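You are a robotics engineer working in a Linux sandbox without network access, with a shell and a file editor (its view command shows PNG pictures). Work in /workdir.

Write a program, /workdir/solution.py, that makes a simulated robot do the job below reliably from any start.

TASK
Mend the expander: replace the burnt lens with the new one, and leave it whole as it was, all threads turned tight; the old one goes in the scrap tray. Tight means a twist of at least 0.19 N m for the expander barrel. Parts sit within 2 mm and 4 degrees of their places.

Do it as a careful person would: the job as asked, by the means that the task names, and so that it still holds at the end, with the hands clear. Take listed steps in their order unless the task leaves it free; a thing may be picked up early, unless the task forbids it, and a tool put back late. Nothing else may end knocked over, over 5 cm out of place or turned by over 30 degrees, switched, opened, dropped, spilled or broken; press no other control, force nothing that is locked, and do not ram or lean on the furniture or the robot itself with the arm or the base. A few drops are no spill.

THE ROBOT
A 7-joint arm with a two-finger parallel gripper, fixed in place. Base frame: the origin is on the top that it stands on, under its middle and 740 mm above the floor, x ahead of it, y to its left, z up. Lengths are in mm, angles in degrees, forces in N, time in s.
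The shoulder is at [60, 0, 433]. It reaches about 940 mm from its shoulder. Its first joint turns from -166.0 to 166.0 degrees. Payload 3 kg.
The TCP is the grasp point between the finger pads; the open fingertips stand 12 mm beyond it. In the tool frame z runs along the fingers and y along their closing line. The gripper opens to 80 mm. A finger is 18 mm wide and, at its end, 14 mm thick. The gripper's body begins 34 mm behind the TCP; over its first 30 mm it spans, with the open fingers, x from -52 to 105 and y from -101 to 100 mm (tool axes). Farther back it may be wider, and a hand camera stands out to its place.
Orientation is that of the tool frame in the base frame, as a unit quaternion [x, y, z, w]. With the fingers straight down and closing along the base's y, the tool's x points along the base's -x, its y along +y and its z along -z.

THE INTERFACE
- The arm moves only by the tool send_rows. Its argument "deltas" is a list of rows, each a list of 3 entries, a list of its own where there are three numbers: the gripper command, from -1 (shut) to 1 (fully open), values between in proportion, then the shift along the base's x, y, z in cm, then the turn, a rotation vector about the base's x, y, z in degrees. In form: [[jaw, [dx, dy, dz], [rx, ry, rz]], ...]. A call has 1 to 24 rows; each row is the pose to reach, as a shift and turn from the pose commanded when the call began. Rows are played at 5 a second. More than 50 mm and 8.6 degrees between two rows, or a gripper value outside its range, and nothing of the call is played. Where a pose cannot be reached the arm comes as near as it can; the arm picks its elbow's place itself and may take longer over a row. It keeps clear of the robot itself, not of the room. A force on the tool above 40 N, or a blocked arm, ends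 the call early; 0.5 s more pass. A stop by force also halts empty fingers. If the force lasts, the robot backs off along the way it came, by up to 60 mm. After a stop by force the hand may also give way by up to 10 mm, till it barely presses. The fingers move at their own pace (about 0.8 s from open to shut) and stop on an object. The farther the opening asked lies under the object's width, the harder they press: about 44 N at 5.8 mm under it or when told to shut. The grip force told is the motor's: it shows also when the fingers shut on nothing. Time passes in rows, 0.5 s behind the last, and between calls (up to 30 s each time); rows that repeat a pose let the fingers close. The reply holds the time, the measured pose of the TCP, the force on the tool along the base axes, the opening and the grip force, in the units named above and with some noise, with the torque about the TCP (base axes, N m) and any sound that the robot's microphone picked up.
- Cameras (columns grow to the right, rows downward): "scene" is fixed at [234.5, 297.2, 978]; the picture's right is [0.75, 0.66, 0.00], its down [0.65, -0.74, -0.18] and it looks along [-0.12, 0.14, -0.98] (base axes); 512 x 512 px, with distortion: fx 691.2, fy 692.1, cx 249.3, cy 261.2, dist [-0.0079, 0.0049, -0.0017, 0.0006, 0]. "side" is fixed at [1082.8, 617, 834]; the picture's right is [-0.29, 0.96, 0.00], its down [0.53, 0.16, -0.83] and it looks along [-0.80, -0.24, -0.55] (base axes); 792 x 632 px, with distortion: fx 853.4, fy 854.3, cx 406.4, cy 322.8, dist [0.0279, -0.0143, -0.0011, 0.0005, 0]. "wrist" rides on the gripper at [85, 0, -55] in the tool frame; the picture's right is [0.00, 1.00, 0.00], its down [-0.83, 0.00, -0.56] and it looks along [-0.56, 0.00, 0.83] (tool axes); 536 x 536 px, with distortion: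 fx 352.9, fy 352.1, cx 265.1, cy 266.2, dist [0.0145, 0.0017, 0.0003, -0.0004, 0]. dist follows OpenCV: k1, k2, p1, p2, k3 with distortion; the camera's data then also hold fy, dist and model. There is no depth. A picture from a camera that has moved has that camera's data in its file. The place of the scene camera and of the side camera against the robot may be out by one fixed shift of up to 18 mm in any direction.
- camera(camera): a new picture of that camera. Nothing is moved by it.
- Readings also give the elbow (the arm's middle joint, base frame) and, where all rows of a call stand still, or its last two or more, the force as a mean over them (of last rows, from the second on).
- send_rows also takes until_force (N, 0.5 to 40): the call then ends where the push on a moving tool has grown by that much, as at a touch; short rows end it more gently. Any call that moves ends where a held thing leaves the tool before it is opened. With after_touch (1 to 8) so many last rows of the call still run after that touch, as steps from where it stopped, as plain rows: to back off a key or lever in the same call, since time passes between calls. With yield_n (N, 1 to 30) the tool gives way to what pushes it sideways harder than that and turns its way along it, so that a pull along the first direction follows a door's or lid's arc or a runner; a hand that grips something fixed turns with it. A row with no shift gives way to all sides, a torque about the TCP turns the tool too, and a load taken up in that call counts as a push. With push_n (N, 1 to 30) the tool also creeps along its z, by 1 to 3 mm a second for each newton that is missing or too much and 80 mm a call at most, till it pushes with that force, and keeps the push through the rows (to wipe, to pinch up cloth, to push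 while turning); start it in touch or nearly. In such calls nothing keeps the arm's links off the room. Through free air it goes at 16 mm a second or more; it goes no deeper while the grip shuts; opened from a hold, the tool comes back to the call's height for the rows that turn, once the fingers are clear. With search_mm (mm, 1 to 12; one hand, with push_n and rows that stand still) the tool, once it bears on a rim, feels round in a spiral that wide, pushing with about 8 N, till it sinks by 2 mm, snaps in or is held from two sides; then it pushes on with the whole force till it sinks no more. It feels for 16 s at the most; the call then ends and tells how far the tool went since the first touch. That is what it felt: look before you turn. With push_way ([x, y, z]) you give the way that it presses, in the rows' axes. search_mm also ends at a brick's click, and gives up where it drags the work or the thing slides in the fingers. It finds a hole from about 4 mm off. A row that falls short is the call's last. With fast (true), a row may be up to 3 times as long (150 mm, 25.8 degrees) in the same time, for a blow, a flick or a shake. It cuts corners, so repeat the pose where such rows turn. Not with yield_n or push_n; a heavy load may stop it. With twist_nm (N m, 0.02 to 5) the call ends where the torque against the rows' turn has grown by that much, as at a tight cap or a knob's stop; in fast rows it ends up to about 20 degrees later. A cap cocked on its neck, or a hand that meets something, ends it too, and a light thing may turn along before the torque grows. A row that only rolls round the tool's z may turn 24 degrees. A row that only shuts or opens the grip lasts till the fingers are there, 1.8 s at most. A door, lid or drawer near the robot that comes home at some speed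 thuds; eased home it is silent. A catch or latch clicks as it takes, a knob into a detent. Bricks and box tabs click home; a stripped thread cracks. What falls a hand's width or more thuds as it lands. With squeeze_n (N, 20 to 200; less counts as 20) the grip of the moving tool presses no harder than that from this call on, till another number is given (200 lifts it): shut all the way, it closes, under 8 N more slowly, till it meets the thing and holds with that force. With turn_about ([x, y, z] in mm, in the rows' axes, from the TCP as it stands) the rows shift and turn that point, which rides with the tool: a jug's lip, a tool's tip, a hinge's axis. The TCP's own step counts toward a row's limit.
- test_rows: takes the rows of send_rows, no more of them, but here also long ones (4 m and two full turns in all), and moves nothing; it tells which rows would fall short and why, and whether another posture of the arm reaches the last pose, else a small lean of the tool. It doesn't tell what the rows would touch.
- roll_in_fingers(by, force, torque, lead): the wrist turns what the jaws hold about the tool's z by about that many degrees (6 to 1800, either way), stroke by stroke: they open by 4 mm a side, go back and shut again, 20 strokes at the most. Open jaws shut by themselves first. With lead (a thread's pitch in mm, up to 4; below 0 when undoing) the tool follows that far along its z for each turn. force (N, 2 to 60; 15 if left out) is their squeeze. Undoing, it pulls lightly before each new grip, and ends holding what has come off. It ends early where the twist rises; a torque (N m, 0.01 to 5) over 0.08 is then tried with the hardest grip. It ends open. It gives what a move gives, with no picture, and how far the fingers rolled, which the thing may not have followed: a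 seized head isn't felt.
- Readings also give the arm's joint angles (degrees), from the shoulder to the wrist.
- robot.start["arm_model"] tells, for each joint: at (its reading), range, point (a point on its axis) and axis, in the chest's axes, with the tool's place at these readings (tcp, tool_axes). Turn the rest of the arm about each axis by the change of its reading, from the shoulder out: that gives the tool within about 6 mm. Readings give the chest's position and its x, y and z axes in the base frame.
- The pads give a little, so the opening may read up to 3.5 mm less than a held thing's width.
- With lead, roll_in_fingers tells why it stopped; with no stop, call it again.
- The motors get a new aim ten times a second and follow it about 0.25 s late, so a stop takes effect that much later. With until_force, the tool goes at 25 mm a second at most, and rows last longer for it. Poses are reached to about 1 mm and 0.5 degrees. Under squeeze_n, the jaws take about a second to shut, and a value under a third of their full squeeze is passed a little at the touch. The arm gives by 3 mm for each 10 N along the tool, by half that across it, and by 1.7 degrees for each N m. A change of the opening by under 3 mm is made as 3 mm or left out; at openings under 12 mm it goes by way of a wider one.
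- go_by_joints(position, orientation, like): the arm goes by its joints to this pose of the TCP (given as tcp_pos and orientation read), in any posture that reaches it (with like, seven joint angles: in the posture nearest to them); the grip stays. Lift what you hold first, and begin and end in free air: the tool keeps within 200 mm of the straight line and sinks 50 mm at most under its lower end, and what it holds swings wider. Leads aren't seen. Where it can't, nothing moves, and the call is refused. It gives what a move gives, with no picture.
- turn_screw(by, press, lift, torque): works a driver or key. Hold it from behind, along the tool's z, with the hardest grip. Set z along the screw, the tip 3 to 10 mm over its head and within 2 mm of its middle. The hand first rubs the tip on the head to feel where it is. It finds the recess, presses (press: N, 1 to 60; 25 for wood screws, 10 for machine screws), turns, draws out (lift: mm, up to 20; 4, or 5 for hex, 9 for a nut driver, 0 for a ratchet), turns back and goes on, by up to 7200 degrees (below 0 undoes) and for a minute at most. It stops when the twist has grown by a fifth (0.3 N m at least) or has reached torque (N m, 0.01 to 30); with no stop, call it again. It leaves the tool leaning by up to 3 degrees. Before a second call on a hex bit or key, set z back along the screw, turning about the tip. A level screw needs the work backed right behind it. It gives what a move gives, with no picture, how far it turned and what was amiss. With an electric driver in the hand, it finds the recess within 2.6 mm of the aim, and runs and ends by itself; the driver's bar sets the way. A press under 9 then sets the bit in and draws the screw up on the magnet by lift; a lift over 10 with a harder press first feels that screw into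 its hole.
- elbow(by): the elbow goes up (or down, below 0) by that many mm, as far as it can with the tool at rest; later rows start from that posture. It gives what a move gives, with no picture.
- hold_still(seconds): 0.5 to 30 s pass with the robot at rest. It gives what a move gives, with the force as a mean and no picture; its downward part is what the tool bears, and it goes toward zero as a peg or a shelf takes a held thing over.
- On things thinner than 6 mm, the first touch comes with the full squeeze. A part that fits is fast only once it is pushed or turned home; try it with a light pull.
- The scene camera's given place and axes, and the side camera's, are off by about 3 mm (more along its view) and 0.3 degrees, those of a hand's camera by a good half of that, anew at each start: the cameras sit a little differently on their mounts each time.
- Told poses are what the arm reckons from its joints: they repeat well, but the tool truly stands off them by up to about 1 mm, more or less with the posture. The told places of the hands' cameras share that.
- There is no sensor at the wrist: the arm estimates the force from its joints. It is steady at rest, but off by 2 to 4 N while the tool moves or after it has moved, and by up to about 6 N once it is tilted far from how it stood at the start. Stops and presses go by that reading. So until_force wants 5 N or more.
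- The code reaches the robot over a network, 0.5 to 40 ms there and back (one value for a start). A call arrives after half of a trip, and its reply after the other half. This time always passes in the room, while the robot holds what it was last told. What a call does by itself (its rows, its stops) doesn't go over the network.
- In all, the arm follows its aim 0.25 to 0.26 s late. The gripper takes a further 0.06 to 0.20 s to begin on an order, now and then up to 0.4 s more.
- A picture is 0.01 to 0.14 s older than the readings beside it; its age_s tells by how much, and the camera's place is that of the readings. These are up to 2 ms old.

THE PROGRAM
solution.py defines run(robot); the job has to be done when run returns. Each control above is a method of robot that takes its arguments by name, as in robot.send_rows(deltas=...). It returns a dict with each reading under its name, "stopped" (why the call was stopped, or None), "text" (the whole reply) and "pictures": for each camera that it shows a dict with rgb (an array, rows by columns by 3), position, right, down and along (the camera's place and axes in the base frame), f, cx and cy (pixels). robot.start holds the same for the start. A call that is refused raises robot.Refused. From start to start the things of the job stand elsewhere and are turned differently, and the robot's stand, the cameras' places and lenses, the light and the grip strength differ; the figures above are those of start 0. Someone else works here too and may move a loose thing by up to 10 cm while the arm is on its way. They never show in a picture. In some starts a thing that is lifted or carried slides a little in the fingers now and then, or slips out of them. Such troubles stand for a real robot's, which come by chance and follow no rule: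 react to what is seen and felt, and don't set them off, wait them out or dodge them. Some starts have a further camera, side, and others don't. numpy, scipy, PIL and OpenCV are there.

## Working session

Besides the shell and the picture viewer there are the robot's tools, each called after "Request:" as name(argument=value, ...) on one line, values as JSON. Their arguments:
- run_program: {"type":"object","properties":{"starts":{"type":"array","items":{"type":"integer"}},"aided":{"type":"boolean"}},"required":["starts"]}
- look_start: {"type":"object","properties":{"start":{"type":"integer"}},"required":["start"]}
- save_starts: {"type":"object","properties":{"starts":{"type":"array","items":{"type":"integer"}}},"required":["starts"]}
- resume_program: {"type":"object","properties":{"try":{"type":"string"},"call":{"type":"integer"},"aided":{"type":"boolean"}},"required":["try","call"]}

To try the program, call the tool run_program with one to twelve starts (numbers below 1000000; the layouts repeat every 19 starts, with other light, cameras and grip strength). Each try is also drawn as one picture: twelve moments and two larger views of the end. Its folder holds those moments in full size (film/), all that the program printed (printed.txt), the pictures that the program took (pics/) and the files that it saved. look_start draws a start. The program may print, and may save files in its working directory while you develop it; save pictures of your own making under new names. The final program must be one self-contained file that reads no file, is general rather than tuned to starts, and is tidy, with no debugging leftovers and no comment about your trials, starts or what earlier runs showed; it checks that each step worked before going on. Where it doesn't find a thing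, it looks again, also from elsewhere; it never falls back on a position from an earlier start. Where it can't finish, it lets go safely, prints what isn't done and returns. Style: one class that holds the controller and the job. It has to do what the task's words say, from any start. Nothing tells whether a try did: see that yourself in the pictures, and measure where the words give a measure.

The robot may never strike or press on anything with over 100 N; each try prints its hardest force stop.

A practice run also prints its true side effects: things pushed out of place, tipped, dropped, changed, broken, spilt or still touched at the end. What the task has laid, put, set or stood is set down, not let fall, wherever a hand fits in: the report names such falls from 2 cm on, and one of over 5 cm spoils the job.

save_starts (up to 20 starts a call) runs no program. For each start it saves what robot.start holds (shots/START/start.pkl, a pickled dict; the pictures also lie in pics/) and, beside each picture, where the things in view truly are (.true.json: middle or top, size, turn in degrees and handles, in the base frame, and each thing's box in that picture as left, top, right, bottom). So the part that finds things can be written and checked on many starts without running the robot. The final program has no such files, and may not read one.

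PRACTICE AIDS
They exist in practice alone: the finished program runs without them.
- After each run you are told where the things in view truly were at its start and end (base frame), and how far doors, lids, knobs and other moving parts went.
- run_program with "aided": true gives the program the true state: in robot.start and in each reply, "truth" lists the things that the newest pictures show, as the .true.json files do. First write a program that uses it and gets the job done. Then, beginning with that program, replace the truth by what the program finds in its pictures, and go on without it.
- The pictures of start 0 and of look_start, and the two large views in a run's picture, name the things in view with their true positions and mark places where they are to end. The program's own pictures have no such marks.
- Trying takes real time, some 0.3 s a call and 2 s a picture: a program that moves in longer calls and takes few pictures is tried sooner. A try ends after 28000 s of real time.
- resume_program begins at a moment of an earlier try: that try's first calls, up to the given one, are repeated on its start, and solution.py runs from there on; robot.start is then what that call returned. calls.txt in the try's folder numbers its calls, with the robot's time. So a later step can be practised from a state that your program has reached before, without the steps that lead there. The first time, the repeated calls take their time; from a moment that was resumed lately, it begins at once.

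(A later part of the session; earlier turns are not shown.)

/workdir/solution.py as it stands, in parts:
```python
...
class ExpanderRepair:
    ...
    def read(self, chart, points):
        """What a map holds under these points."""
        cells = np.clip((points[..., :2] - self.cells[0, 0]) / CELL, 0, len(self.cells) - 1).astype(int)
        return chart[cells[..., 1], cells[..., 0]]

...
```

```bash
cd /workdir && sed -n 420,760p w/final.py
```

```text
        half = min(np.ptp(span) / 2, 85)
        return span.mean() - half, span.mean() + half

    def bare_spots(self, part):
        spots = self.cells[::5, ::5].reshape(-1, 2)
        spots = np.c_[spots, np.zeros(len(spots))]
        return spots[(self.read(self.table_map, spots) > 45)
                     & (self.clearance(spots, self.blocks(part, self.shoulder)) > 40)]

    def rocking_bulk(self, part, turn):
        """Balls (x, y, z, radius) that hand and wrist fill as they rock, with the TCP and the arm's plane at 0."""
        hand = np.vstack([self.hand(part) - UP * back for back in (0, 20, 40, 60)])
        balls = []
        for lean, way in ((BACK_LEAN, -100), (0, turn + 180), (FORWARD_LEAN, -45)):
            wrist = 88 * self.heading(way)
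            arm = [(0, 0, -115, 45), (0, 0, -160, 50), (0, 0, -220, 55), (*wrist, -207, 60),
                   (*(wrist + 70 * self.heading(way + 90)), -207, 65)]
            local = np.vstack([np.c_[hand, np.zeros(len(hand))], arm])
            balls.append(np.c_[local[:, :3] @ self.upright(turn, lean).T, local[:, 3]])
        return np.vstack(balls)

    def rocking_place(self, part):
        """The bare spot and the yaw that leave hand and wrist most room to rock across the arm's plane.

        The hand is turned to the left, which keeps the forearm's bulge up as it leans forward.
        """
        spots = self.bare_spots(part)
        spots = spots[abs(self.polar(spots)[0] - 465) < 125]
        bearings, choices = self.polar(spots)[1], []
        for turn in range(60, 101, 10):
            balls = self.rocking_bulk(part, turn)
            points = np.array([spot + self.turned(balls[:, :3] + UP * ROCK_HEIGHT, bearing)
                               for spot, bearing in zip(spots, bearings)])
            room = np.minimum(self.clearance(points, self.blocks(part, self.shoulder)),
                              self.read(self.air_map, points) + 10) - balls[:, 3]
            choices += zip(np.minimum(room.min(1), self.read(self.table_map, spots) - 45), spots, bearings + turn)
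        room, spot, yaw = max(choices, key=lambda choice: choice[0])
        if room < -15:
            raise RuntimeError(f"there is no room to turn the {part} over")
        return spot, yaw

    def parking(self, part):
        """A bare spot near the expander that leaves the hand room there and at everything else."""
        spots = self.bare_spots(part)
        for stand in self.places.values():
            spots = spots[self.apart(spots, stand) > (138 if part == BARREL else 72)]
        reach, bearing = self.polar(spots)
        wrists = spots[:, :2] + np.where(reach < CLOSE_REACH, 90, -90)[:, None] * self.heading(bearing)
        shortfalls = [130 - self.apart(spots, self.axis), 235 - reach, 85 - self.read(self.table_map, spots),
                      110 - self.read(self.air_map, spots), 100 - self.read(self.air_map, wrists),
                      (130 if part in (BARREL, RING) else 110) - self.apart(spots, self.tray),
                      (0 if part == BARREL else 150) - self.clearance(spots, ROBOT_BLOCKS),
                      *[130 - self.apart(spots, stand) for other, stand in self.places.items() if other == BARREL]]
        costs = np.square(np.maximum(shortfalls, 0)).sum(0) + 5 * self.apart(spots, self.axis)
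        costs += 300 * ((reach < CLOSE_REACH) != (self.polar(self.axis)[0] < CLOSE_REACH))
        for spot in spots[np.argsort(costs)[:300]]:
            if min(self.stance(part, spot)[1:]) > 10:
                return spot
        raise RuntimeError("there is no free spot on the table")

    # ---- moving ----

    @property
    def tcp(self):
        return np.array(self.now["tcp_pos"], float)

    @property
    def tool(self):
        return Rotation.from_quat(self.now["orientation"]).as_matrix()

    @property
    def yaw(self):
        return np.degrees(np.arctan2(self.tool[0, 1], -self.tool[1, 1]))

    def rows(self, shift, turn, count):
        count = int(np.clip(np.ceil(count), 1, 24))
        return [[self.jaw, (np.multiply(shift, share) / 10).tolist(), np.multiply(turn, share).tolist()]
                for share in np.arange(1, count + 1) / count]

    def note(self, reply):
        """Keep a move's readings, and break off the work at hand if the part has left the fingers."""
        self.now = reply
        if self.held and (reply["width"] < 34 or "left the tool" in (reply["stopped"] or "")):
            part, self.held = self.held, None
            raise InterruptedError(f"the {part} has slipped out of the fingers")

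    def send(self, shift=(0, 0, 0), turn=(0, 0, 0), count=1, **options):
        """Shift and turn the hand in so many even rows. Returns whether the move ended early."""
        self.note(self.robot.send_rows(deltas=self.rows(shift, turn, count), **options))
        return bool(self.now["stopped"]) or "out of reach" in self.now["text"]

    def reaches(self, place):
        """Whether the hand can go straight there without the arm meeting itself."""
        rows = self.rows(place - self.tcp, (0, 0, 0), np.linalg.norm(place - self.tcp) / 15)
        return "every row is in reach" in self.robot.test_rows(deltas=rows)["text"]

    def move(self, place, yaw, step=25.0, lean=0.0, **options):
        """Go straight to a near pose."""
        shift = place - self.tcp
        turn = Rotation.from_matrix(self.upright(yaw, lean) @ self.tool.T).as_rotvec(degrees=True)
        return self.send(shift, turn, max(np.linalg.norm(shift) / step, np.linalg.norm(turn) / 8), **options)

    def roll(self, yaw, step=20.0, **options):
        """Roll the hand about its own axis to that yaw."""
        angle = self.wrap(yaw - self.yaw)
        return self.send(turn=-angle * self.tool[:, 2], count=abs(angle) / step, **options)

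    def set_jaws(self, width, **options):
        self.jaw = width / 40 - 1
        self.send(count=2, **options)

    def rise(self, height):
        """Lift the hand straight up, rolling it where joint 7 runs out. A part that is held back is set down again."""
        start = self.tcp
        for _ in range(3):
            way = height - self.tcp[2]
            if way < 3 or not self.send(way * UP, count=way / 20):
                return
            if self.now["stopped"]:
                break
            self.roll(self.yaw + 25 * np.sign(self.now["joint angles"][6] - self.limits[6].mean()))
        if self.held and self.touch(start - 6 * UP, self.yaw):
            self.release()
        raise InterruptedError("the hand was held back on its way up")

    def swing(self, angles, splits=2):
        """Go by the joints to these angles; a way that is refused is tried again in halves."""
        tcp, tool, _, _ = self.forward(angles[None])
        try:
            self.note(self.robot.go_by_joints(position=tcp[0].tolist(), like=angles.tolist(),
                                              orientation=Rotation.from_matrix(tool[0]).as_quat().tolist()))
        except self.robot.Refused:
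            if not splits:
                raise
            self.swing((angles + self.now["joint angles"]) / 2, splits - 1)
            self.swing(angles, splits - 1)
        if self.now["stopped"]:
            raise InterruptedError("the arm met something on its way")

    def travel(self, place, yaw, lean=0.0):
        """Go through free air. The wrist changes sides in stages, turned so that the hand does not swing out left."""
        start, origin, goal = np.array(self.now["joint angles"]), self.tcp, self.posture(place, yaw, lean)
        stages = abs(goal[4] - start[4]) // (31 if self.held else 55) + 1
        for share in np.arange(1, stages) / stages:
            angles = start + share * (goal - start)
            swerve = self.polar(self.forward(angles[None])[0][0])[1] - self.polar(origin + share * (place - origin))[1]
            angles[0] -= max(swerve, 0)
            self.swing(angles)
        self.swing(goal)

    def hover(self, part, place, yaw):
        """Lift the hand over everything on the table and take it above the place."""
        height = max(TRAVEL_HEIGHT, self.top(part, place)[2] + LOOK_HEIGHT)
        if self.held:
            height = max(TRAVEL_HEIGHT, CARRY_HEIGHT - self.hang[2])
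        self.rise(height)
        if self.tcp[2] > CLEAR_HEIGHT - 20:
            self.overlook(self.polar(place)[1])
        self.travel(np.r_[place[:2], height], yaw)

    def station(self, part, place, aside):
        """Take the hand above the place, at a yaw at which it can come down there. Returns the yaw."""
        for _ in range(8):
            yaw, known, _ = self.stance(part, place, aside)
            if known < -8:
                break
            grip = place + self.turned(np.array([aside, 0, PARTS[part]["grip"]]), yaw)
            with suppress(self.robot.Refused):
                self.hover(part, np.r_[grip[:2], place[2]], yaw)
                if self.reaches(grip - 3 * UP):
                    return yaw
            self.cramped.append((place, yaw))
        raise InterruptedError(f"the hand has no room for the {part}")

    def overlook(self, bearing):
        """Take the hand high up, with its camera looking down on the table at that bearing."""
        self.travel(np.r_[self.shoulder + 380 * self.heading(bearing), SURVEY_HEIGHT], bearing + 180, lean=20)

    def descend(self, place, yaw):
        """Come down to the place. Returns whether the hand got there without meeting anything."""
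        return not (self.move(place + 5 * UP, yaw, step=5, until_force=8)
                    or self.move(place, yaw, step=2, until_force=8))

    def touch(self, place, yaw, lean=0.0):
        """Come down gently to a little under the place. Returns whether something was met."""
        if self.tcp[2] > place[2] + 12 and self.move(place + 11 * UP, yaw, step=5, lean=lean, until_force=8):
            return True
        return self.move(place - 3.5 * UP, yaw, step=1.2, lean=lean, until_force=6)

    # ---- keeping track of things ----

    def seat(self, part):
        unwound = PITCH * np.clip(THREAD_TURN - self.wound, 0, THREAD_TURN) / 360 if part == BARREL else 0
        return np.r_[self.axis, PARTS[part]["seat"] + unwound]

    def in_tray(self, place):
        return self.apart(place, self.tray) < 50

    def grounded(self, place):
        """That place on the table, or on the tray's floor."""
        return np.r_[place[:2], TRAY_FLOOR * self.in_tray(place)]

    def missing(self):
        return set(PARTS).difference(self.stacked, [self.held], self.places)

    def unclaimed(self, part, place):
        """Whether something seen at that place can be the part rather than another known thing."""
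        others = [self.axis] + [stand for other, stand in self.places.items() if other != part]
        return all(self.apart(place, other) > 35 for other in others) and self.read(self.table_map, place) > -25

    def track(self, views):
        """Note where the views show the loose things now."""
        self.seen, self.moved = set(), False
        for tray in map(self.spot_tray, views):
            if tray is not None and self.apart(tray, self.tray) < 150:
                self.moved, self.tray = self.apart(tray, self.tray) > 12, tray
        for part, known in self.places.items():
            found = [place for _, place in self.spot(views, part, known[2], 0.5)
                     if self.apart(place, known) < 125 and self.unclaimed(part, place)]
            if found:
                place = min(found, key=lambda place: self.apart(place, known))
                moved = self.apart(place, known) > 12
                self.places[part] = self.grounded(place) if moved else place
                self.seen.add(part)
                self.moved |= moved

    def look(self):
        view = self.tinted(self.robot.camera(camera="wrist")["pictures"]["wrist"])
        self.track([view])
        return view

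    def sweep(self):
        """Yield a growing list of views from high up, spreading out from where the scene camera looks."""
        scene = self.robot.start["pictures"]["scene"]
        aim = np.array(scene["position"]) - np.array(scene["along"]) * scene["position"][2] / scene["along"][2]
        pictures = []
        if self.tcp[2] < CLEAR_HEIGHT - 20:
            self.rise(TRAVEL_HEIGHT)
            self.overlook(self.polar(self.tcp)[1])
        for turns in ((-22, 0, 22), (33, -33), (-11, 11)):
            for turn in turns:
                with suppress(self.robot.Refused):
                    self.overlook(np.clip(self.polar(aim)[1] + turn, -150, 150))
                pictures.append(self.robot.camera(camera="wrist")["pictures"]["wrist"])
            if self.table_colour is None:
                middles = [picture["rgb"][40:330, 140:400] for picture in pictures]
                self.table_colour = np.median(middles, (0, 1, 2)).astype(np.float32)
            yield [self.tinted(picture) for picture in pictures]

    def look_round(self, place):
        """Views of a place, with room for a barrel on it, from as far round as the hand can turn."""
        (low, high), top = self.stroke(place + 45 * UP), self.top(BARREL, place)
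        middle, views = (low + high) / 2, []
        with suppress(self.robot.Refused):
            self.hover(BARREL, place, middle)
        for yaw, height in ((middle, 75), (low, LOOK_HEIGHT), (middle, LOOK_HEIGHT), (high, LOOK_HEIGHT)):
            self.move(top + UP * height, yaw)
            views.append(self.look())
        return views

    def survey(self):
        """Find the expander, the new lens, the tray and the bare table, and how the camera sits on its mount."""
        for views in self.sweep():
            barrels, lenses = self.spot(views, BARREL, PARTS[BARREL]["seat"], 0.42), self.spot(views, NEW, 0)
            trays = [tray for tray in map(self.spot_tray, views) if tray is not None]
            if barrels and lenses and trays:
                self.axis, self.places[NEW], self.tray = barrels[0][1][:2], lenses[0][1], trays[-1]
                self.map_table(views)
                seat = self.seat(BARREL)
                place, share, mount = self.fit(self.look_round(seat), BARREL, seat, mount_play=3)
                if share > 0.55:
                    self.axis, self.mount = place[:2], mount
                    return
        raise RuntimeError("the expander, the new lens and the tray were not all found")

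    def map_table(self, views):
        """Chart the table; the things that are tracked by name count as bare table."""
        bare, floor = np.any([self.plain_ground(view) for view in views], 0)
        ground = np.dstack([self.cells, np.zeros(bare.shape)])
        tracked = [(*self.axis, 0, 0, 0, 95, 100), (*self.places[NEW][:2], 0, 0, 0, 45, 100),
                   (*self.tray, 55, 55, 15, 100)]
        bare |= self.clearance(ground, tracked) < 0
        labels = cv2.connectedComponents(bare.astype(np.uint8))[1]
        bare = labels == labels.flat[self.apart(self.cells, self.axis).argmin()]
        self.table_map = self.depth(bare)
        self.air_map = self.depth(bare | floor | (self.clearance(ground, ROBOT_BLOCKS) < 30))

    def identify(self, views, spot):
        """Enter the missing parts that this way of spotting finds on the table."""
        finds = [(votes, part, place) for part in self.missing() for votes, place in spot(views, part, 0)]
        for _, part, place in sorted(finds, key=lambda find: -find[0]):
            if part in self.missing() and self.unclaimed(part, place):
                self.places[part] = self.grounded(place)
                self.fallen.add(part)

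    def search(self):
        """Look over the table from high up, till no part is missing."""
        for views in self.sweep():
            self.track(views)
            self.identify(views, self.spot)
            self.identify(views, self.spot_lying)
            if not self.missing():
                return

    def present(self, view, part):
        """Whether the view shows the part's colour in the expander, at about its height."""
        return self.slide(view, part, self.seat(part), 10, contrast=0.38) is not None

    def seated(self, view, part):
        """Whether the view shows the part square in its seat with nothing on top of it."""
        if part == BARREL:
            return self.present(view, part)
        place, share, _ = self.fit([view], part, self.seat(part))
        return share > 0.55 and self.apart(place, self.axis) < 3

    def take_stock(self):
        """After a mishap: free the hand, see what is in the expander and search for the rest."""
        if not self.held:
            self.release()
        self.rise(TRAVEL_HEIGHT)
        self.identify([self.look()], self.spot)
        if self.held:
            self.park()
        views = self.look_round(self.seat(BARREL))
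        order = [NEW if BURNT in self.places or NEW in self.stacked else BURNT] + WHOLE[1:]
        self.stacked = list(takewhile(lambda part: part not in self.places, order))
        while self.stacked and not any(self.present(view, self.stacked[-1]) for view in views):
            self.stacked.pop()
        askew = self.stacked and not any(self.seated(view, self.stacked[-1]) for view in views)
        for view in views:
            self.identify([view], self.spot)
        if askew:
            self.square()
            raise InterruptedError("the parts in the expander lay askew")
        self.search()
        if self.missing() & set(WHOLE):
            raise InterruptedError("not found: " + ", ".join(sorted(self.missing())))

    # ---- handling ----

    def grip(self, part):
```

```bash
cd /workdir && sed -n 760,1170p w/final.py
```

```text
    def grip(self, part):
        """Shut the fingers. Returns whether they have the part between them; if not, they open again."""
        self.set_jaws(0, squeeze_n=SQUEEZE)
        if -4 < self.now["width"] - 2 * PARTS[part]["radius"] < 1.5:
            return True
        self.set_jaws(self.opening(part))
        return False

    def release(self):
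        self.held = None
        if self.jaw == -1:
            self.set_jaws(np.clip(self.now["width"] + 12, 50, 80))

    def take(self, part, hang):
        self.held, self.hang = part, hang
        self.places.pop(part, None)
        self.stacked = [other for other in self.stacked if other != part]

    def check_hold(self):
        """See how far the held part has slid in the fingers."""
        slide = self.slide(self.look(), self.held, self.tcp + self.turned(self.hang, self.yaw),
                           self.top(self.held, self.hang)[2] + FINGERTIP)
        if slide is not None and slide > 1.5:
            self.hang = self.hang - UP * slide

    def pick(self, part):
        """Look at a part from above and from close by, and take hold of it. A new try is made from another side."""
        if part in self.fallen and part in self.places:
            self.examine(part)
        aside = self.aside(part)
        self.set_jaws(self.opening(part))
        for attempt in range(5):
            if attempt and self.moved and self.neighbour(part):
                raise InterruptedError(f"the {part} now stands too close to the {self.neighbour(part)}")
            place = self.places.get(part, self.seat(part))
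            yaw = self.station(part, place, aside)
            self.look()
            if self.moved:
                continue
            place = self.places.get(part, place)
            self.move(self.top(part, place) + UP * LOOK_HEIGHT, yaw, until_force=10)
            found, share, _ = self.fit([self.look()], part, place)
            if self.moved:
                continue
            place = found if part in self.places else place
            grip = place + self.turned(np.array([aside, 0, PARTS[part]["grip"]]), yaw)
            if share > 0.45 and self.descend(grip, yaw) and self.grip(part):
                self.yaws[part] = yaw
                self.take(part, self.turned(place - self.tcp, -yaw) * [1, 0, 1])
                return
            self.yaws[part] = yaw + 100
        self.places.pop(part, None)
        raise InterruptedError(f"the {part} could not be taken where it was")

    def neighbour(self, part):
        """The loose part that leaves the hand no room at this one, if there is such."""
        place = self.places.get(part, self.seat(part))
        nearness = {other: PARTS[other]["height"] - self.apart(place, stand) for other, stand in self.places.items()
                    if other != part and not self.in_tray(stand) and self.apart(place, stand) < 130}
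        cramped = nearness and self.stance(part, place, self.aside(part))[1] < 2
        return max(nearness, key=nearness.get) if cramped else None

    def fetch(self, part):
        """Take hold of a part, after parking elsewhere a neighbour that is in the way."""
        if self.neighbour(part):
            self.pick(self.neighbour(part))
            self.park()
        self.pick(part)

    def square(self):
        """Pinch the parts in the expander at each joint from two sides, so that they drop into one another."""
        lowest, highest = self.stacked[0], self.stacked[-1]
        least = max(self.seat(lowest)[2] + PARTS[lowest]["grip"], self.top(highest, self.seat(highest))[2] - 26)
        aside = self.aside(lowest)
        for _ in range(2):
            self.set_jaws(self.opening(lowest) + 10)
            yaw = self.station(lowest, self.seat(lowest), aside)
            for height in sorted({max(least, self.seat(part)[2] + FINGERTIP + 1) for part in self.stacked}):
                if not self.move(np.r_[self.axis + aside * self.heading(yaw), height], yaw, step=5, until_force=8):
                    self.grip(lowest)
                    self.set_jaws(self.opening(lowest) + 10)
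            self.yaws[lowest] = yaw + 90

    def carry(self, target):
        """Take the held part above the place that target() gives. Returns that place and the yaw."""
        for _ in range(4):
            place = target()
            yaw = self.yaws[self.held] = self.station(self.held, place, -self.hang[0])
            self.check_hold()
            if not self.moved:
                break
        return place, yaw

    def gap(self, place):
        """How far the held part's foot is above that place."""
        return self.tcp[2] + self.hang[2] - place[2]

    def lower(self, place, yaw):
        """Bring the held part's foot down on that place, or till it meets something."""
        self.touch(place - self.turned(self.hang, yaw), yaw)
        if self.gap(place) > 1.5:
            self.check_hold()

    def set_down(self, target):
        """Stand the held part at the place that target() gives, and see that it stands."""
        part = self.held
        for _ in range(3):
            place, yaw = self.carry(target)
            place = self.grounded(self.tray if self.in_tray(place) else place)
            self.lower(place, yaw)
            if self.gap(place) < 8:
                break
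            self.table_map[self.apart(self.cells, place) < 30] = 0
        self.release()
        self.places[part] = place
        self.rise(TRAVEL_HEIGHT)
        self.look()
        if part not in self.seen:
            del self.places[part]
            raise InterruptedError(f"the {part} does not stand where it was put")

    def park(self):
        self.set_down(lambda: self.parking(self.held))

    def insert(self):
        """Set the held part into the expander, working it past the rims that stop it short."""
        part = self.held
        seat, yaw = self.carry(lambda: self.seat(part))
        over_ring = [self.top(RING, self.seat(RING)) - 5 * UP] if part == BARREL else []
        for place in over_ring + [seat]:
            self.lower(place, yaw)
            if self.gap(place) > 1.5:
                self.send(count=8, push_n=10)
            if self.gap(place) > 2.5:
                self.send(count=4, push_n=10, search_mm=3)
            if self.gap(place) > 2.5:
                raise InterruptedError(f"the {part} did not go in")
        self.release()
        self.stacked.append(part)
        self.move(self.top(part, seat) + UP * LOOK_HEIGHT, yaw)
        if not self.seated(self.look(), part):
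            raise InterruptedError(f"the {part} does not sit in its place")

    # ---- parts that have fallen ----

    def examine(self, part):
        """Look at a fallen part from all round, and put it back on its foot if it is not."""
        views = self.look_round(self.places[part])
        place, share, _ = self.fit(views, part, self.places[part], height_play=10)
        if share < 0.52:
            place, share, way = self.fit_lying(views, part, self.grounded(self.places.pop(part)))
            if share < 0.3:
                raise InterruptedError(f"the {part} neither stands nor lies flat")
            self.stand_up(part, place, way)
            raise InterruptedError(f"the {part} lay on its side")
        if part == BARREL and all(self.slide(view, part, place, 5) is None for view in views):
            self.turn_over(part, place)
            raise InterruptedError(f"the {part} stood upside down")
        if part in WHOLE[:-1] and self.spigot_up(part, place):
            self.turn_over(part, place + UP * PARTS[part]["spigot"])
            raise InterruptedError(f"the {part} stood upside down")
        self.fallen.remove(part)

    def spigot_up(self, part, place):
        """Feel whether the spigot stands up over the body of the part at that place."""
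        self.places[part] = place
        self.set_jaws(self.opening(part))
        yaw = self.station(part, place, 0)
        if not self.descend(self.top(part, place) + UP * (FINGERTIP + 3), yaw):
            raise InterruptedError(f"the hand met something over the {part}")
        self.set_jaws(0, squeeze_n=SQUEEZE)
        felt = 25 < self.now["width"] < 37
        self.set_jaws(self.opening(part))
        self.move(place + UP * TRAVEL_HEIGHT, yaw)
        self.look()
        if self.moved:
            raise InterruptedError(f"the {part} was not where the fingers felt for it")
        return felt

    def clasp(self, part, tcp, yaw, lean=0.0):
        """Take hold of a part that is not on its foot, with the TCP at that point."""
        self.places.pop(part, None)
        self.move(tcp, yaw, step=3, lean=lean, until_force=15)
        if self.tcp[2] > tcp[2] + 3 or not self.grip(part):
            raise InterruptedError(f"the {part} could not be gripped to turn it over")
        self.take(part, -UP * tcp[2])

    def rest(self, tcp, yaw, lean=0.0):
        """Let the held part down on the table, where the TCP will be at that point, and open the fingers."""
        self.touch(tcp, yaw, lean)
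        if self.tcp[2] > tcp[2] + 17:
            raise InterruptedError(f"the {self.held} did not come down on the table")
        self.release()

    def rocking_grips(self, part, spot, yaw):
        """The TCP's points near either end of the part lying at that spot, and their height when it stands."""
        height = max(ROCK_HEIGHT, PARTS[part]["height"] - 16)
        out = self.turned(np.array([height - PARTS[part]["height"] / 2, 0, 0]), yaw)
        return spot - out, spot + out, UP * height

    def rock(self, part, yaw, quarters):
        """For each quarter turn, grip the part with the hand leaning back and let it down leaning forward."""
        try:
            for start, end, lean in quarters:
                self.clasp(part, start, yaw, BACK_LEAN)
                self.rise(np.hypot(start[2], end[2]) + 5)
                self.move(self.tcp, yaw, lean=lean)
                self.rest(end, yaw, lean)
        finally:
            self.rise(TRAVEL_HEIGHT)
            self.move(self.tcp, yaw)
            self.identify([self.look()], self.spot)
            self.rise(CLEAR_HEIGHT)

    def turn_over(self, part, place):
        """Take a part that stands upside down to where there is room, and rock it on its side and then on its foot."""
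        spot, across = self.rocking_place(part)
        (foot, top, standing), on_side = self.rocking_grips(part, spot, across), UP * PARTS[part]["radius"]
        self.set_jaws(self.opening(part))
        self.clasp(part, place + standing - 2 * UP, self.station(part, place, 0))
        self.hover(part, foot, across)
        self.rest(foot + standing - 2 * UP, across)
        self.rock(part, across, [(foot + standing, foot + on_side, FORWARD_LEAN),
                                 (top + on_side, top + standing, FORWARD_LEAN - 10)])

    def stand_up(self, part, place, way):
        """Take a part that lies with its top that way to where there is room, and rock it on its foot."""
        spot, across = self.rocking_place(part)
        (_, top, standing), on_side = self.rocking_grips(part, spot, across), UP * PARTS[part]["radius"]
        yaws = way + np.add.outer([0, 180], [0, -12, 12, -25, 25]).ravel()
        rooms = self.room(part, place + on_side - UP * PARTS[part]["grip"], yaws)[0]
        if rooms.max() < -8:
            raise InterruptedError(f"the hand has no room for the {part}")
        yaw = yaws[np.minimum(rooms, 3).argmax()]
        self.set_jaws(self.opening(part))
        self.hover(part, place, yaw)
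        self.clasp(part, place + on_side, yaw)
        self.hover(part, spot, across)
        self.rest(spot + on_side, across)
        self.rock(part, across, [(top + on_side, top + standing, FORWARD_LEAN - 10)])

    # ---- the barrel's thread ----

    def straddle(self):
        """Bring the open fingers down round the barrel. Returns the yaws between which they can turn it."""
        low, high = self.stroke(self.seat(BARREL))
        self.set_jaws(self.opening(BARREL))
        self.hover(BARREL, self.seat(BARREL), (low + high) / 2)
        if self.move(self.seat(BARREL) + UP * PARTS[BARREL]["grip"], self.yaw, step=5, until_force=8):
            raise InterruptedError("the hand met something over the barrel")
        return low, high

    def turn_barrel(self, first, last, **options):
        """Grip the barrel anew at the first yaw and turn it to the last. Returns whether that ended early."""
        self.release()
        self.roll(first)
        self.move(self.seat(BARREL) + UP * PARTS[BARREL]["grip"], first)
        if not self.grip(BARREL):
            raise InterruptedError("the barrel could not be gripped")
        if self.wound == 0:
            self.send(-1.5 * UP)
        self.stroke_start = self.tcp, self.yaw
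        stopped = self.roll(last, **options)
        self.wound -= self.wrap(self.yaw - self.stroke_start[1])
        return stopped

    def unscrew(self):
        """Undo the barrel to the last part of its thread. The hand, shut on it, goes round the true axis."""
        low, high = self.straddle()
        centres = []
        for _ in range(60):
            if self.wound <= high - low:
                return
            if not self.turn_barrel(low, high):
                start, yaw = self.stroke_start
                spin = np.exp(1j * np.radians(self.yaw - yaw))
                centres.append((complex(*self.tcp[:2]) - spin * complex(*start[:2])) / (1 - spin))
                centre = np.mean(centres[len(centres) // 2:])
                self.axis = np.array([centre.real, centre.imag])
        raise RuntimeError("the barrel does not turn")

    def follows(self, place):
        """Whether the hand gets up to that place with a light pull."""
        return not self.send(place - self.tcp, count=5, until_force=9) and self.tcp[2] > place[2] - 3

    def take_off(self):
        """From a fresh posture, go on undoing the barrel in short strokes till it follows a light pull."""
        self.release()
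        low, high = self.straddle()
        last = (low + high) / 2
        first = max(low, last - 60)
        for _ in range(30):
            if self.wound <= 0:
                # at the very start of its thread the barrel comes free only after it has gone in a little
                self.wound = 0
                self.turn_barrel(first + 20, first)
            self.turn_barrel(first, last)
            start = self.tcp
            if self.wound <= 0 and any(self.follows(start + 7 * UP) for _ in range(2)):
                self.wound = 0
                self.take(BARREL, UP * (self.seat(BARREL)[2] - start[2]))
                return
        raise RuntimeError("the barrel did not come off")

    def wrench(self, first):
        """Turn the barrel slowly to its stop, lean on it and let go. Returns whether it stood a firm twist."""
        self.turn_barrel(first, first - 45, step=4, twist_nm=FIRM_TWIST)
        start = self.yaw
        self.roll(start - 6, step=1.5)
        self.wound += self.wrap(start - self.yaw)
        loaded = self.now["wrist_torque"][2]
        self.release()
        return self.wound > THREAD_TURN + 3 and loaded - self.now["wrist_torque"][2] > 0.8 * FIRM_TWIST

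    def tighten(self):
        """Screw the barrel on, quickly at first, till it has gone all the way and stands a firm twist."""
        low, high = self.straddle()
        for _ in range(60):
            left = THREAD_TURN - 30 - self.wound
            if left < 10:
                break
            self.turn_barrel(high, max(low, high - left), step=15, twist_nm=FIRM_TWIST)
        self.tight = left < 10 and any(self.wrench(high - 4 * (attempt % 4)) for attempt in range(12))
        if not self.tight:
            self.unscrew()
            self.take_off()
            raise InterruptedError("the barrel did not go home")
        self.rise(TRAVEL_HEIGHT)
        if not self.seated(self.look(), BARREL):
            raise InterruptedError("the barrel does not sit in its place")
        self.overlook(self.polar(self.axis)[1])
        self.look()

    # ---- the job ----

    def scrapped(self):
        return BURNT in self.places and self.in_tray(self.places[BURNT])

    def step(self):
        """Do the next thing that the job needs. Returns False when there is none."""
        opening = BURNT in self.stacked
        if opening and BARREL in self.stacked:
            self.unscrew()
            self.take_off()
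            self.park()
        elif opening and self.stacked[1:]:
            self.fetch(self.stacked[-1])
            self.park()
        elif opening or BURNT in self.places and not self.scrapped():
            self.fetch(BURNT)
            self.set_down(lambda: self.grounded(self.tray))
        elif self.stacked != WHOLE:
            self.fetch(WHOLE[len(self.stacked)])
            self.insert()
        elif not self.tight:
            self.tighten()
        else:
            return False
        return True

    def mend(self):
        """Work through the job, taking stock after each mishap, unless the same one keeps coming back."""
        prepare, mishaps = self.survey, []
        while True:
            try:
                prepare()
                prepare = self.take_stock
                while self.step():
                    pass
                return
            except (InterruptedError, self.robot.Refused) as mishap:
                mishaps.append(str(mishap))
                if mishaps.count(str(mishap)) > 3:
                    raise
                print(f"Taking stock: {mishap}.")

    def withdraw(self):
        """Set down what is held, at a free spot or else straight below, and lift the open hand clear."""
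        for move in (lambda: self.held and self.park(),
                     lambda: self.held and self.touch(np.r_[self.tcp[:2], -self.hang[2]], self.yaw),
                     self.release, lambda: self.rise(TRAVEL_HEIGHT + 30)):
            try:
                move()
            except Exception as error:
                print(f"While withdrawing: {error}.")

    def run(self):
        try:
            self.move(np.r_[self.tcp[:2], CLEAR_HEIGHT], self.yaw)
            self.mend()
        except Exception as error:
            print(f"Stopped: {error}.")
            self.withdraw()
        goals = {"the burnt lens is not in the scrap tray": self.scrapped(),
                 "the new lens is not fitted": NEW in self.stacked,
                 "the expander is not whole": self.stacked[1:] == WHOLE[1:],
                 "the barrel has not been tightened": self.tight}
        undone = [goal for goal, reached in goals.items() if not reached]
        print("Not done: " + "; ".join(undone) + "." if undone else "The expander is mended.")


def run(robot):
    ExpanderRepair(robot).run()
```

```bash
cd /workdir && cat > /tmp/chk.py <<'E'
import ast,re
src=open('solution.py').read(); t=ast.parse(src)
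for f in ast.walk(t):
    if isinstance(f,ast.FunctionDef):
        st={n.id for n in ast.walk(f) if isinstance(n,ast.Name) and isinstance(n.ctx,ast.Store)}|{a.arg for a in f.args.args}
        ld={n.id for n in ast.walk(f) if isinstance(n,ast.Name) and isinstance(n.ctx,ast.Load)}
        u=st-ld-{'_','self'}
        if u: print('unused',f.name,u)
        if len(re.findall(r'\b'+f.name+r'\b',src))<2: print('uncalled',f.name)
for n in t.body:
    if isinstance(n,ast.Assign):
        for m in ast.walk(n.targets[0]):
            if isinstance(m,ast.Name) and len(re.findall(r'\b'+m.id+r'\b',src))<2: print('const',m.id)
at=set(re.findall(r'self\.(\w+)',src))
fn={f.name for f in ast.walk(t) if isinstance(f,ast.FunctionDef)}
for a in at-fn:
    if len(re.findall(r'self\.'+a+r'\b',src))<3: print('attr',a,len(re.findall(r'self\.'+a+r'\b',src)))
print(re.findall(r'.*(?:open\(|pickle|truth|log\(|imwrite).*',src))
E
python3 /tmp/chk.py; md5sum solution.py
```

```text
uncalled __init__
attr tool_zero 2
attr zero 2
attr tcp_zero 2
['        maps = {"black": np.log(1.2 / (light + 0.02)) / 1.5}', '        light = cv2.GaussianBlur(np.log(view["light"] + 0.05), (0, 0), 1)']
65b4dc34ab9b51b300f8d801d80c99eb  solution.py
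```

Request:
run_program(starts=[236,237,238,239,240,241,242,243,244,245,246,247])

```text
start 236: the program ran to its end; ended at 556 s after 357 calls; force stops 0; side effects: none; picture: runs/081_start236/film.png
truly, at the start (base frame, mm): new lens middle [270.0, 280.0, 9.0], turned 39.0 degrees; output lens middle [94.0, 302.0, 83.0], turned 45.0 degrees; pressure ring middle [94.0, 302.0, 95.0], turned 45.0 degrees; expander barrel middle [94.0, 302.0, 69.0], turned 45.0 degrees; exp scrap top [240.0, 414.0, 4.0], turned 160.0 degrees; scrap tray middle [240.0, 414.0, 13.0], turned 160.0 degrees; slotted post middle [267.0, 631.0, 55.0], turned 43.0 degrees; guard roof middle [395.0, 553.0, 16.0], turned 45.0 degrees; beam dump middle [331.0, 694.0, 18.0], turned 45.0 degrees; knurled nut middle [569.0, 586.0, 15.0], turned 45.0 degrees; expander leaflet middle [-78.0, 431.0, 133.0], turned 55.0 degrees
truly, at the end (base frame, mm): new lens middle [94.0, 302.0, 46.0], turned 66.0 degrees; output lens middle [94.0, 302.0, 83.0], turned 15.0 degrees; pressure ring middle [93.0, 302.0, 95.0], turned -15.0 degrees; expander barrel middle [94.0, 302.0, 69.0], turned -2.0 degrees; burnt lens middle [241.0, 412.0, 13.0], turned -105.0 degrees; exp scrap top [240.0, 414.0, 4.0], turned 160.0 degrees; expander leaflet middle [-78.0, 431.0, 133.0], turned 55.0 degrees; scrap tray middle [240.0, 414.0, 13.0], turned 160.0 degrees
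The expander is mended.

start 237: the program ran to its end; ended at 567 s after 362 calls; force stops 0; side effects: none; picture: runs/081_start237/film.png
truly, at the start (base frame, mm): new lens middle [261.0, 326.0, 9.0], turned 105.0 degrees; output lens middle [94.0, 302.0, 83.0], turned 45.0 degrees; pressure ring middle [94.0, 302.0, 95.0], turned 45.0 degrees; expander barrel middle [94.0, 302.0, 69.0], turned 45.0 degrees; exp scrap top [179.0, 454.0, 4.0], turned 27.0 degrees
truly, at the end (base frame, mm): new lens middle [94.0, 302.0, 46.0], turned 150.0 degrees; output lens middle [93.0, 301.0, 83.0], turned -164.0 degrees; pressure ring middle [93.0, 302.0, 95.0], turned -3.0 degrees; expander barrel middle [94.0, 302.0, 69.0], turned 18.0 degrees; burnt lens middle [179.0, 456.0, 13.0], turned 33.0 degrees; exp scrap top [179.0, 454.0, 4.0], turned 27.0 degrees; expander leaflet middle [-140.0, 460.0, 133.0], turned 42.0 degrees; scrap tray middle [179.0, 454.0, 13.0], turned 27.0 degrees
The expander is mended.

start 238: the program ran to its end; ended at 572 s after 356 calls; force stops 0; side effects: none; picture: runs/081_start238/film.png
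truly, at the start (base frame, mm): new lens middle [378.0, -21.0, 9.0], turned 133.0 degrees; output lens middle [280.0, 47.0, 83.0], turned 0.0 degrees; pressure ring middle [280.0, 47.0, 95.0], turned 0.0 degrees; expander barrel middle [280.0, 47.0, 69.0], turned 0.0 degrees; exp scrap top [496.0, 13.0, 4.0], turned -84.0 degrees; scrap tray middle [496.0, 13.0, 13.0], turned -84.0 degrees; slotted post middle [635.0, 157.0, 55.0], turned -2.0 degrees; guard roof middle [670.0, 12.0, 16.0], turned 0.0 degrees; beam dump middle [725.0, 157.0, 18.0], turned 0.0 degrees; expander leaflet middle [258.0, 286.0, 133.0], turned -13.0 degrees
truly, at the end (base frame, mm): new lens middle [279.0, 47.0, 46.0], turned 133.0 degrees; output lens middle [279.0, 47.0, 83.0], turned -141.0 degrees; pressure ring middle [279.0, 47.0, 95.0], turned -27.0 degrees; expander barrel middle [280.0, 47.0, 69.0], turned -1.0 degrees; burnt lens middle [495.0, 13.0, 13.0], turned 132.0 degrees; exp scrap top [496.0, 13.0, 4.0], turned -84.0 degrees; scrap tray middle [496.0, 13.0, 13.0], turned -84.0 degrees; slotted post middle [635.0, 157.0, 55.0], turned -2.0 degrees; expander leaflet middle [258.0, 286.0, 133.0], turned -13.0 degrees
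The expander is mended.

start 239: the program ran to its end; ended at 588 s after 368 calls; force stops 0; side effects: none; picture: runs/081_start239/film.png
truly, at the start (base frame, mm): new lens middle [168.0, -356.0, 9.0], turned -170.0 degrees; output lens middle [97.0, -280.0, 83.0], turned -90.0 degrees; pressure ring middle [97.0, -280.0, 95.0], turned -90.0 degrees; expander barrel middle [97.0, -280.0, 69.0], turned -90.0 degrees; exp scrap top [30.0, -448.0, 4.0], turned -21.0 degrees; scrap tray middle [30.0, -448.0, 13.0], turned -21.0 degrees; guard roof middle [62.0, -670.0, 16.0], turned -90.0 degrees
truly, at the end (base frame, mm): new lens middle [97.0, -280.0, 46.0], turned -153.0 degrees; output lens middle [98.0, -280.0, 83.0], turned -166.0 degrees; pressure ring middle [98.0, -280.0, 95.0], turned -166.0 degrees; expander barrel middle [97.0, -280.0, 69.0], turned -55.0 degrees; burnt lens middle [28.0, -446.0, 13.0], turned 104.0 degrees; exp scrap top [30.0, -448.0, 4.0], turned -21.0 degrees; expander leaflet middle [337.0, -291.0, 133.0], turned -97.0 degrees; scrap tray middle [30.0, -448.0, 13.0], turned -21.0 degrees; slotted post middle [207.0, -635.0, 55.0], turned -92.0 degrees
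The expander is mended.

start 240: the program ran to its end; ended at 507 s after 322 calls; force stops 0; side effects: none; picture: runs/081_start240/film.png
truly, at the start (base frame, mm): new lens middle [49.0, 348.0, 9.0], turned -9.0 degrees; output lens middle [153.0, 330.0, 83.0], turned 90.0 degrees; pressure ring middle [153.0, 330.0, 95.0], turned 90.0 degrees; expander barrel middle [153.0, 330.0, 69.0], turned 90.0 degrees; exp scrap top [129.0, 543.0, 4.0], turned 88.0 degrees
truly, at the end (base frame, mm): new lens middle [153.0, 330.0, 46.0], turned -9.0 degrees; output lens middle [154.0, 330.0, 83.0], turned 141.0 degrees; pressure ring middle [154.0, 330.0, 95.0], turned 143.0 degrees; expander barrel middle [153.0, 330.0, 69.0], turned -176.0 degrees; burnt lens middle [130.0, 544.0, 13.0], turned 105.0 degrees; exp scrap top [129.0, 543.0, 4.0], turned 88.0 degrees; scrap tray middle [129.0, 543.0, 13.0], turned 88.0 degrees; expander leaflet middle [-131.0, 447.0, 133.0], turned 99.0 degrees
The expander is mended.

start 241: the program ran to its end; ended at 582 s after 364 calls; force stops 0; side effects: none; picture: runs/081_start241/film.png
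truly, at the start (base frame, mm): new lens middle [441.0, -29.0, 9.0], turned 178.0 degrees; output lens middle [280.0, 47.0, 83.0], turned 0.0 degrees; pressure ring middle [280.0, 47.0, 95.0], turned 0.0 degrees; expander barrel middle [280.0, 47.0, 69.0], turned 0.0 degrees; exp scrap top [401.0, 124.0, 4.0], turned -67.0 degrees; expander leaflet middle [409.0, 341.0, 133.0], turned 6.0 degrees; scrap tray middle [401.0, 124.0, 13.0], turned -67.0 degrees; slotted post middle [635.0, 157.0, 55.0], turned -2.0 degrees
truly, at the end (base frame, mm): new lens middle [280.0, 47.0, 46.0], turned -174.0 degrees; output lens middle [280.0, 46.0, 83.0], turned 78.0 degrees; pressure ring middle [280.0, 46.0, 95.0], turned -67.0 degrees; expander barrel middle [280.0, 47.0, 69.0], turned -6.0 degrees; burnt lens middle [401.0, 125.0, 13.0], turned -60.0 degrees; exp scrap top [401.0, 124.0, 4.0], turned -67.0 degrees; scrap tray middle [401.0, 124.0, 13.0], turned -67.0 degrees; expander leaflet middle [409.0, 341.0, 133.0], turned 6.0 degrees; slotted post middle [635.0, 157.0, 55.0], turned -2.0 degrees
The expander is mended.

start 242: the program ran to its end; ended at 577 s after 368 calls; force stops 0; side effects: none; picture: runs/081_start242/film.png
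truly, at the start (base frame, mm): new lens middle [38.0, -449.0, 9.0], turned 152.0 degrees; output lens middle [97.0, -280.0, 83.0], turned -90.0 degrees; pressure ring middle [97.0, -280.0, 95.0], turned -90.0 degrees; expander barrel middle [97.0, -280.0, 69.0], turned -90.0 degrees; exp scrap top [206.0, -402.0, 4.0], turned -53.0 degrees; guard roof middle [62.0, -670.0, 16.0], turned -90.0 degrees; knurled nut middle [-38.0, -817.0, 15.0], turned -90.0 degrees
truly, at the end (base frame, mm): new lens middle [97.0, -280.0, 46.0], turned 153.0 degrees; output lens middle [97.0, -280.0, 83.0], turned -129.0 degrees; pressure ring middle [97.0, -280.0, 95.0], turned -103.0 degrees; expander barrel middle [97.0, -280.0, 69.0], turned -104.0 degrees; burnt lens middle [205.0, -402.0, 13.0], turned 140.0 degrees; exp scrap top [206.0, -402.0, 4.0], turned -53.0 degrees; scrap tray middle [206.0, -402.0, 13.0], turned -53.0 degrees; expander leaflet middle [403.0, -389.0, 133.0], turned -88.0 degrees; slotted post middle [207.0, -635.0, 55.0], turned -92.0 degrees
The expander is mended.

start 243: the program ran to its end; ended at 604 s after 406 calls; force stops 0; side effects: none; picture: runs/081_start243/film.png
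truly, at the start (base frame, mm): new lens middle [384.0, 212.0, 9.0], turned -87.0 degrees; output lens middle [200.0, 196.0, 83.0], turned 45.0 degrees; pressure ring middle [200.0, 196.0, 95.0], turned 45.0 degrees; expander barrel middle [200.0, 196.0, 69.0], turned 45.0 degrees; exp scrap top [305.0, 326.0, 4.0], turned -137.0 degrees; scrap tray middle [305.0, 326.0, 13.0], turned -137.0 degrees
truly, at the end (base frame, mm): new lens middle [200.0, 196.0, 46.0], turned -123.0 degrees; output lens middle [199.0, 196.0, 83.0], turned -170.0 degrees; pressure ring middle [199.0, 196.0, 95.0], turned 42.0 degrees; expander barrel middle [200.0, 196.0, 69.0], turned 44.0 degrees; burnt lens middle [306.0, 325.0, 13.0], turned -3.0 degrees; exp scrap top [305.0, 326.0, 4.0], turned -137.0 degrees; scrap tray middle [305.0, 326.0, 13.0], turned -137.0 degrees; expander leaflet middle [61.0, 472.0, 133.0], turned 44.0 degrees; slotted post middle [373.0, 525.0, 55.0], turned 43.0 degrees
The expander is mended.

start 244: the program ran to its end; ended at 566 s after 359 calls; force stops 0; side effects: none; picture: runs/081_start244/film.png
truly, at the start (base frame, mm): new lens middle [27.0, -398.0, 9.0], turned -161.0 degrees; output lens middle [97.0, -280.0, 83.0], turned -90.0 degrees; pressure ring middle [97.0, -280.0, 95.0], turned -90.0 degrees; expander barrel middle [97.0, -280.0, 69.0], turned -90.0 degrees; exp scrap top [188.0, -436.0, 4.0], turned -84.0 degrees
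truly, at the end (base frame, mm): new lens middle [97.0, -280.0, 46.0], turned -152.0 degrees; output lens middle [97.0, -280.0, 83.0], turned -126.0 degrees; pressure ring middle [97.0, -280.0, 95.0], turned -159.0 degrees; expander barrel middle [97.0, -280.0, 69.0], turned -55.0 degrees; burnt lens middle [187.0, -438.0, 13.0], turned -141.0 degrees; exp scrap top [188.0, -436.0, 4.0], turned -84.0 degrees; scrap tray middle [188.0, -436.0, 13.0], turned -84.0 degrees; expander leaflet middle [381.0, -274.0, 133.0], turned -84.0 degrees; slotted post middle [207.0, -635.0, 55.0], turned -92.0 degrees
The expander is mended.

start 245: the program ran to its end; ended at 569 s after 370 calls; force stops 0; side effects: none; picture: runs/081_start245/film.png
truly, at the start (base frame, mm): new lens middle [186.0, -254.0, 9.0], turned 31.0 degrees; output lens middle [97.0, -280.0, 83.0], turned -90.0 degrees; pressure ring middle [97.0, -280.0, 95.0], turned -90.0 degrees; expander barrel middle [97.0, -280.0, 69.0], turned -90.0 degrees; exp scrap top [100.0, -466.0, 4.0], turned -60.0 degrees; expander leaflet middle [355.0, -159.0, 133.0], turned -83.0 degrees
truly, at the end (base frame, mm): new lens middle [97.0, -280.0, 46.0], turned 34.0 degrees; output lens middle [97.0, -280.0, 83.0], turned -117.0 degrees; pressure ring middle [98.0, -280.0, 95.0], turned 149.0 degrees; expander barrel middle [97.0, -280.0, 69.0], turned -101.0 degrees; burnt lens middle [99.0, -467.0, 13.0], turned -141.0 degrees; exp scrap top [100.0, -467.0, 4.0], turned -60.0 degrees; scrap tray middle [100.0, -467.0, 13.0], turned -60.0 degrees; slotted post middle [207.0, -635.0, 55.0], turned -92.0 degrees
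The expander is mended.

start 246: the program ran to its end; ended at 551 s after 344 calls; force stops 0; side effects: none; picture: runs/081_start246/film.png
truly, at the start (base frame, mm): new lens middle [273.0, -64.0, 9.0], turned -81.0 degrees; output lens middle [280.0, 97.0, 83.0], turned 0.0 degrees; pressure ring middle [280.0, 97.0, 95.0], turned 0.0 degrees; expander barrel middle [280.0, 97.0, 69.0], turned 0.0 degrees; exp scrap top [478.0, 146.0, 4.0], turned -116.0 degrees
truly, at the end (base frame, mm): new lens middle [281.0, 97.0, 46.0], turned -70.0 degrees; output lens middle [281.0, 97.0, 83.0], turned 0.0 degrees; pressure ring middle [281.0, 97.0, 95.0], turned -13.0 degrees; expander barrel middle [280.0, 97.0, 69.0], turned 15.0 degrees; burnt lens middle [479.0, 147.0, 13.0], turned 0.0 degrees; exp scrap top [478.0, 146.0, 4.0], turned -116.0 degrees; scrap tray middle [478.0, 146.0, 13.0], turned -116.0 degrees; slotted post middle [635.0, 207.0, 55.0], turned -2.0 degrees; expander leaflet middle [209.0, 384.0, 133.0], turned 12.0 degrees
The expander is mended.

start 247: the program ran to its end; ended at 583 s after 376 calls; force stops 1, the hardest at 40 N; side effects: none; picture: runs/081_start247/film.png
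truly, at the start (base frame, mm): new lens middle [234.0, 335.0, 9.0], turned 35.0 degrees; output lens middle [94.0, 302.0, 83.0], turned 45.0 degrees; pressure ring middle [94.0, 302.0, 95.0], turned 45.0 degrees; expander barrel middle [94.0, 302.0, 69.0], turned 45.0 degrees; exp scrap top [122.0, 473.0, 4.0], turned 52.0 degrees; expander leaflet middle [-66.0, 604.0, 133.0], turned 42.0 degrees; scrap tray middle [122.0, 473.0, 13.0], turned 52.0 degrees
truly, at the end (base frame, mm): new lens middle [94.0, 302.0, 46.0], turned 90.0 degrees; output lens middle [94.0, 302.0, 83.0], turned 39.0 degrees; pressure ring middle [94.0, 302.0, 95.0], turned 61.0 degrees; expander barrel middle [94.0, 302.0, 69.0], turned 26.0 degrees; burnt lens middle [122.0, 473.0, 13.0], turned -32.0 degrees; exp scrap top [122.0, 473.0, 4.0], turned 52.0 degrees; scrap tray middle [122.0, 473.0, 13.0], turned 52.0 degrees; expander leaflet middle [-66.0, 604.0, 133.0], turned 42.0 degrees
The expander is mended.
```

View /workdir/runs/081_start247/film.png

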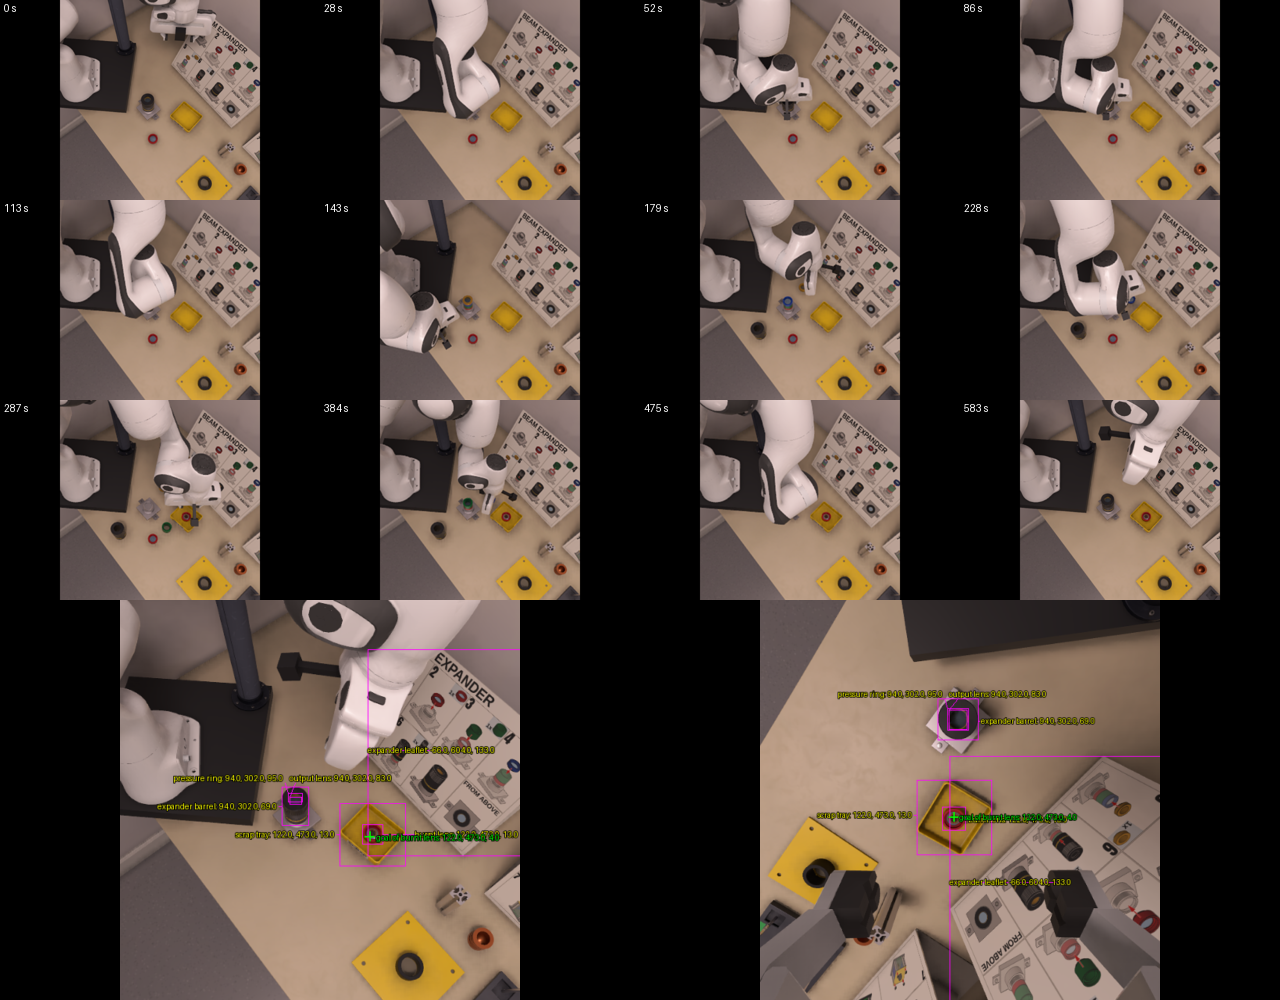

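```bash
cd /workdir && ls runs/081_start247 && grep -n -i "stop\|force" runs/081_start247/calls.txt | head -20; head -5 runs/081_start247/calls.txt; for s in 236 237 238 239 240 241 242 243 244 245 246 247; do echo $s $(cat runs/081_start$s/printed.txt); done
```

```text
calls.txt
film
film.png
pics
printed.txt
solution.py
1 1.0 s send_rows
2 3.9 s go_by_joints
3 3.9 s camera
4 5.3 s go_by_joints
5 5.3 s camera
236 The expander is mended.
237 The expander is mended.
238 The expander is mended.
239 The expander is mended.
240 The expander is mended.
241 The expander is mended.
242 The expander is mended.
243 The expander is mended.
244 The expander is mended.
245 The expander is mended.
246 The expander is mended.
247 The expander is mended.
```

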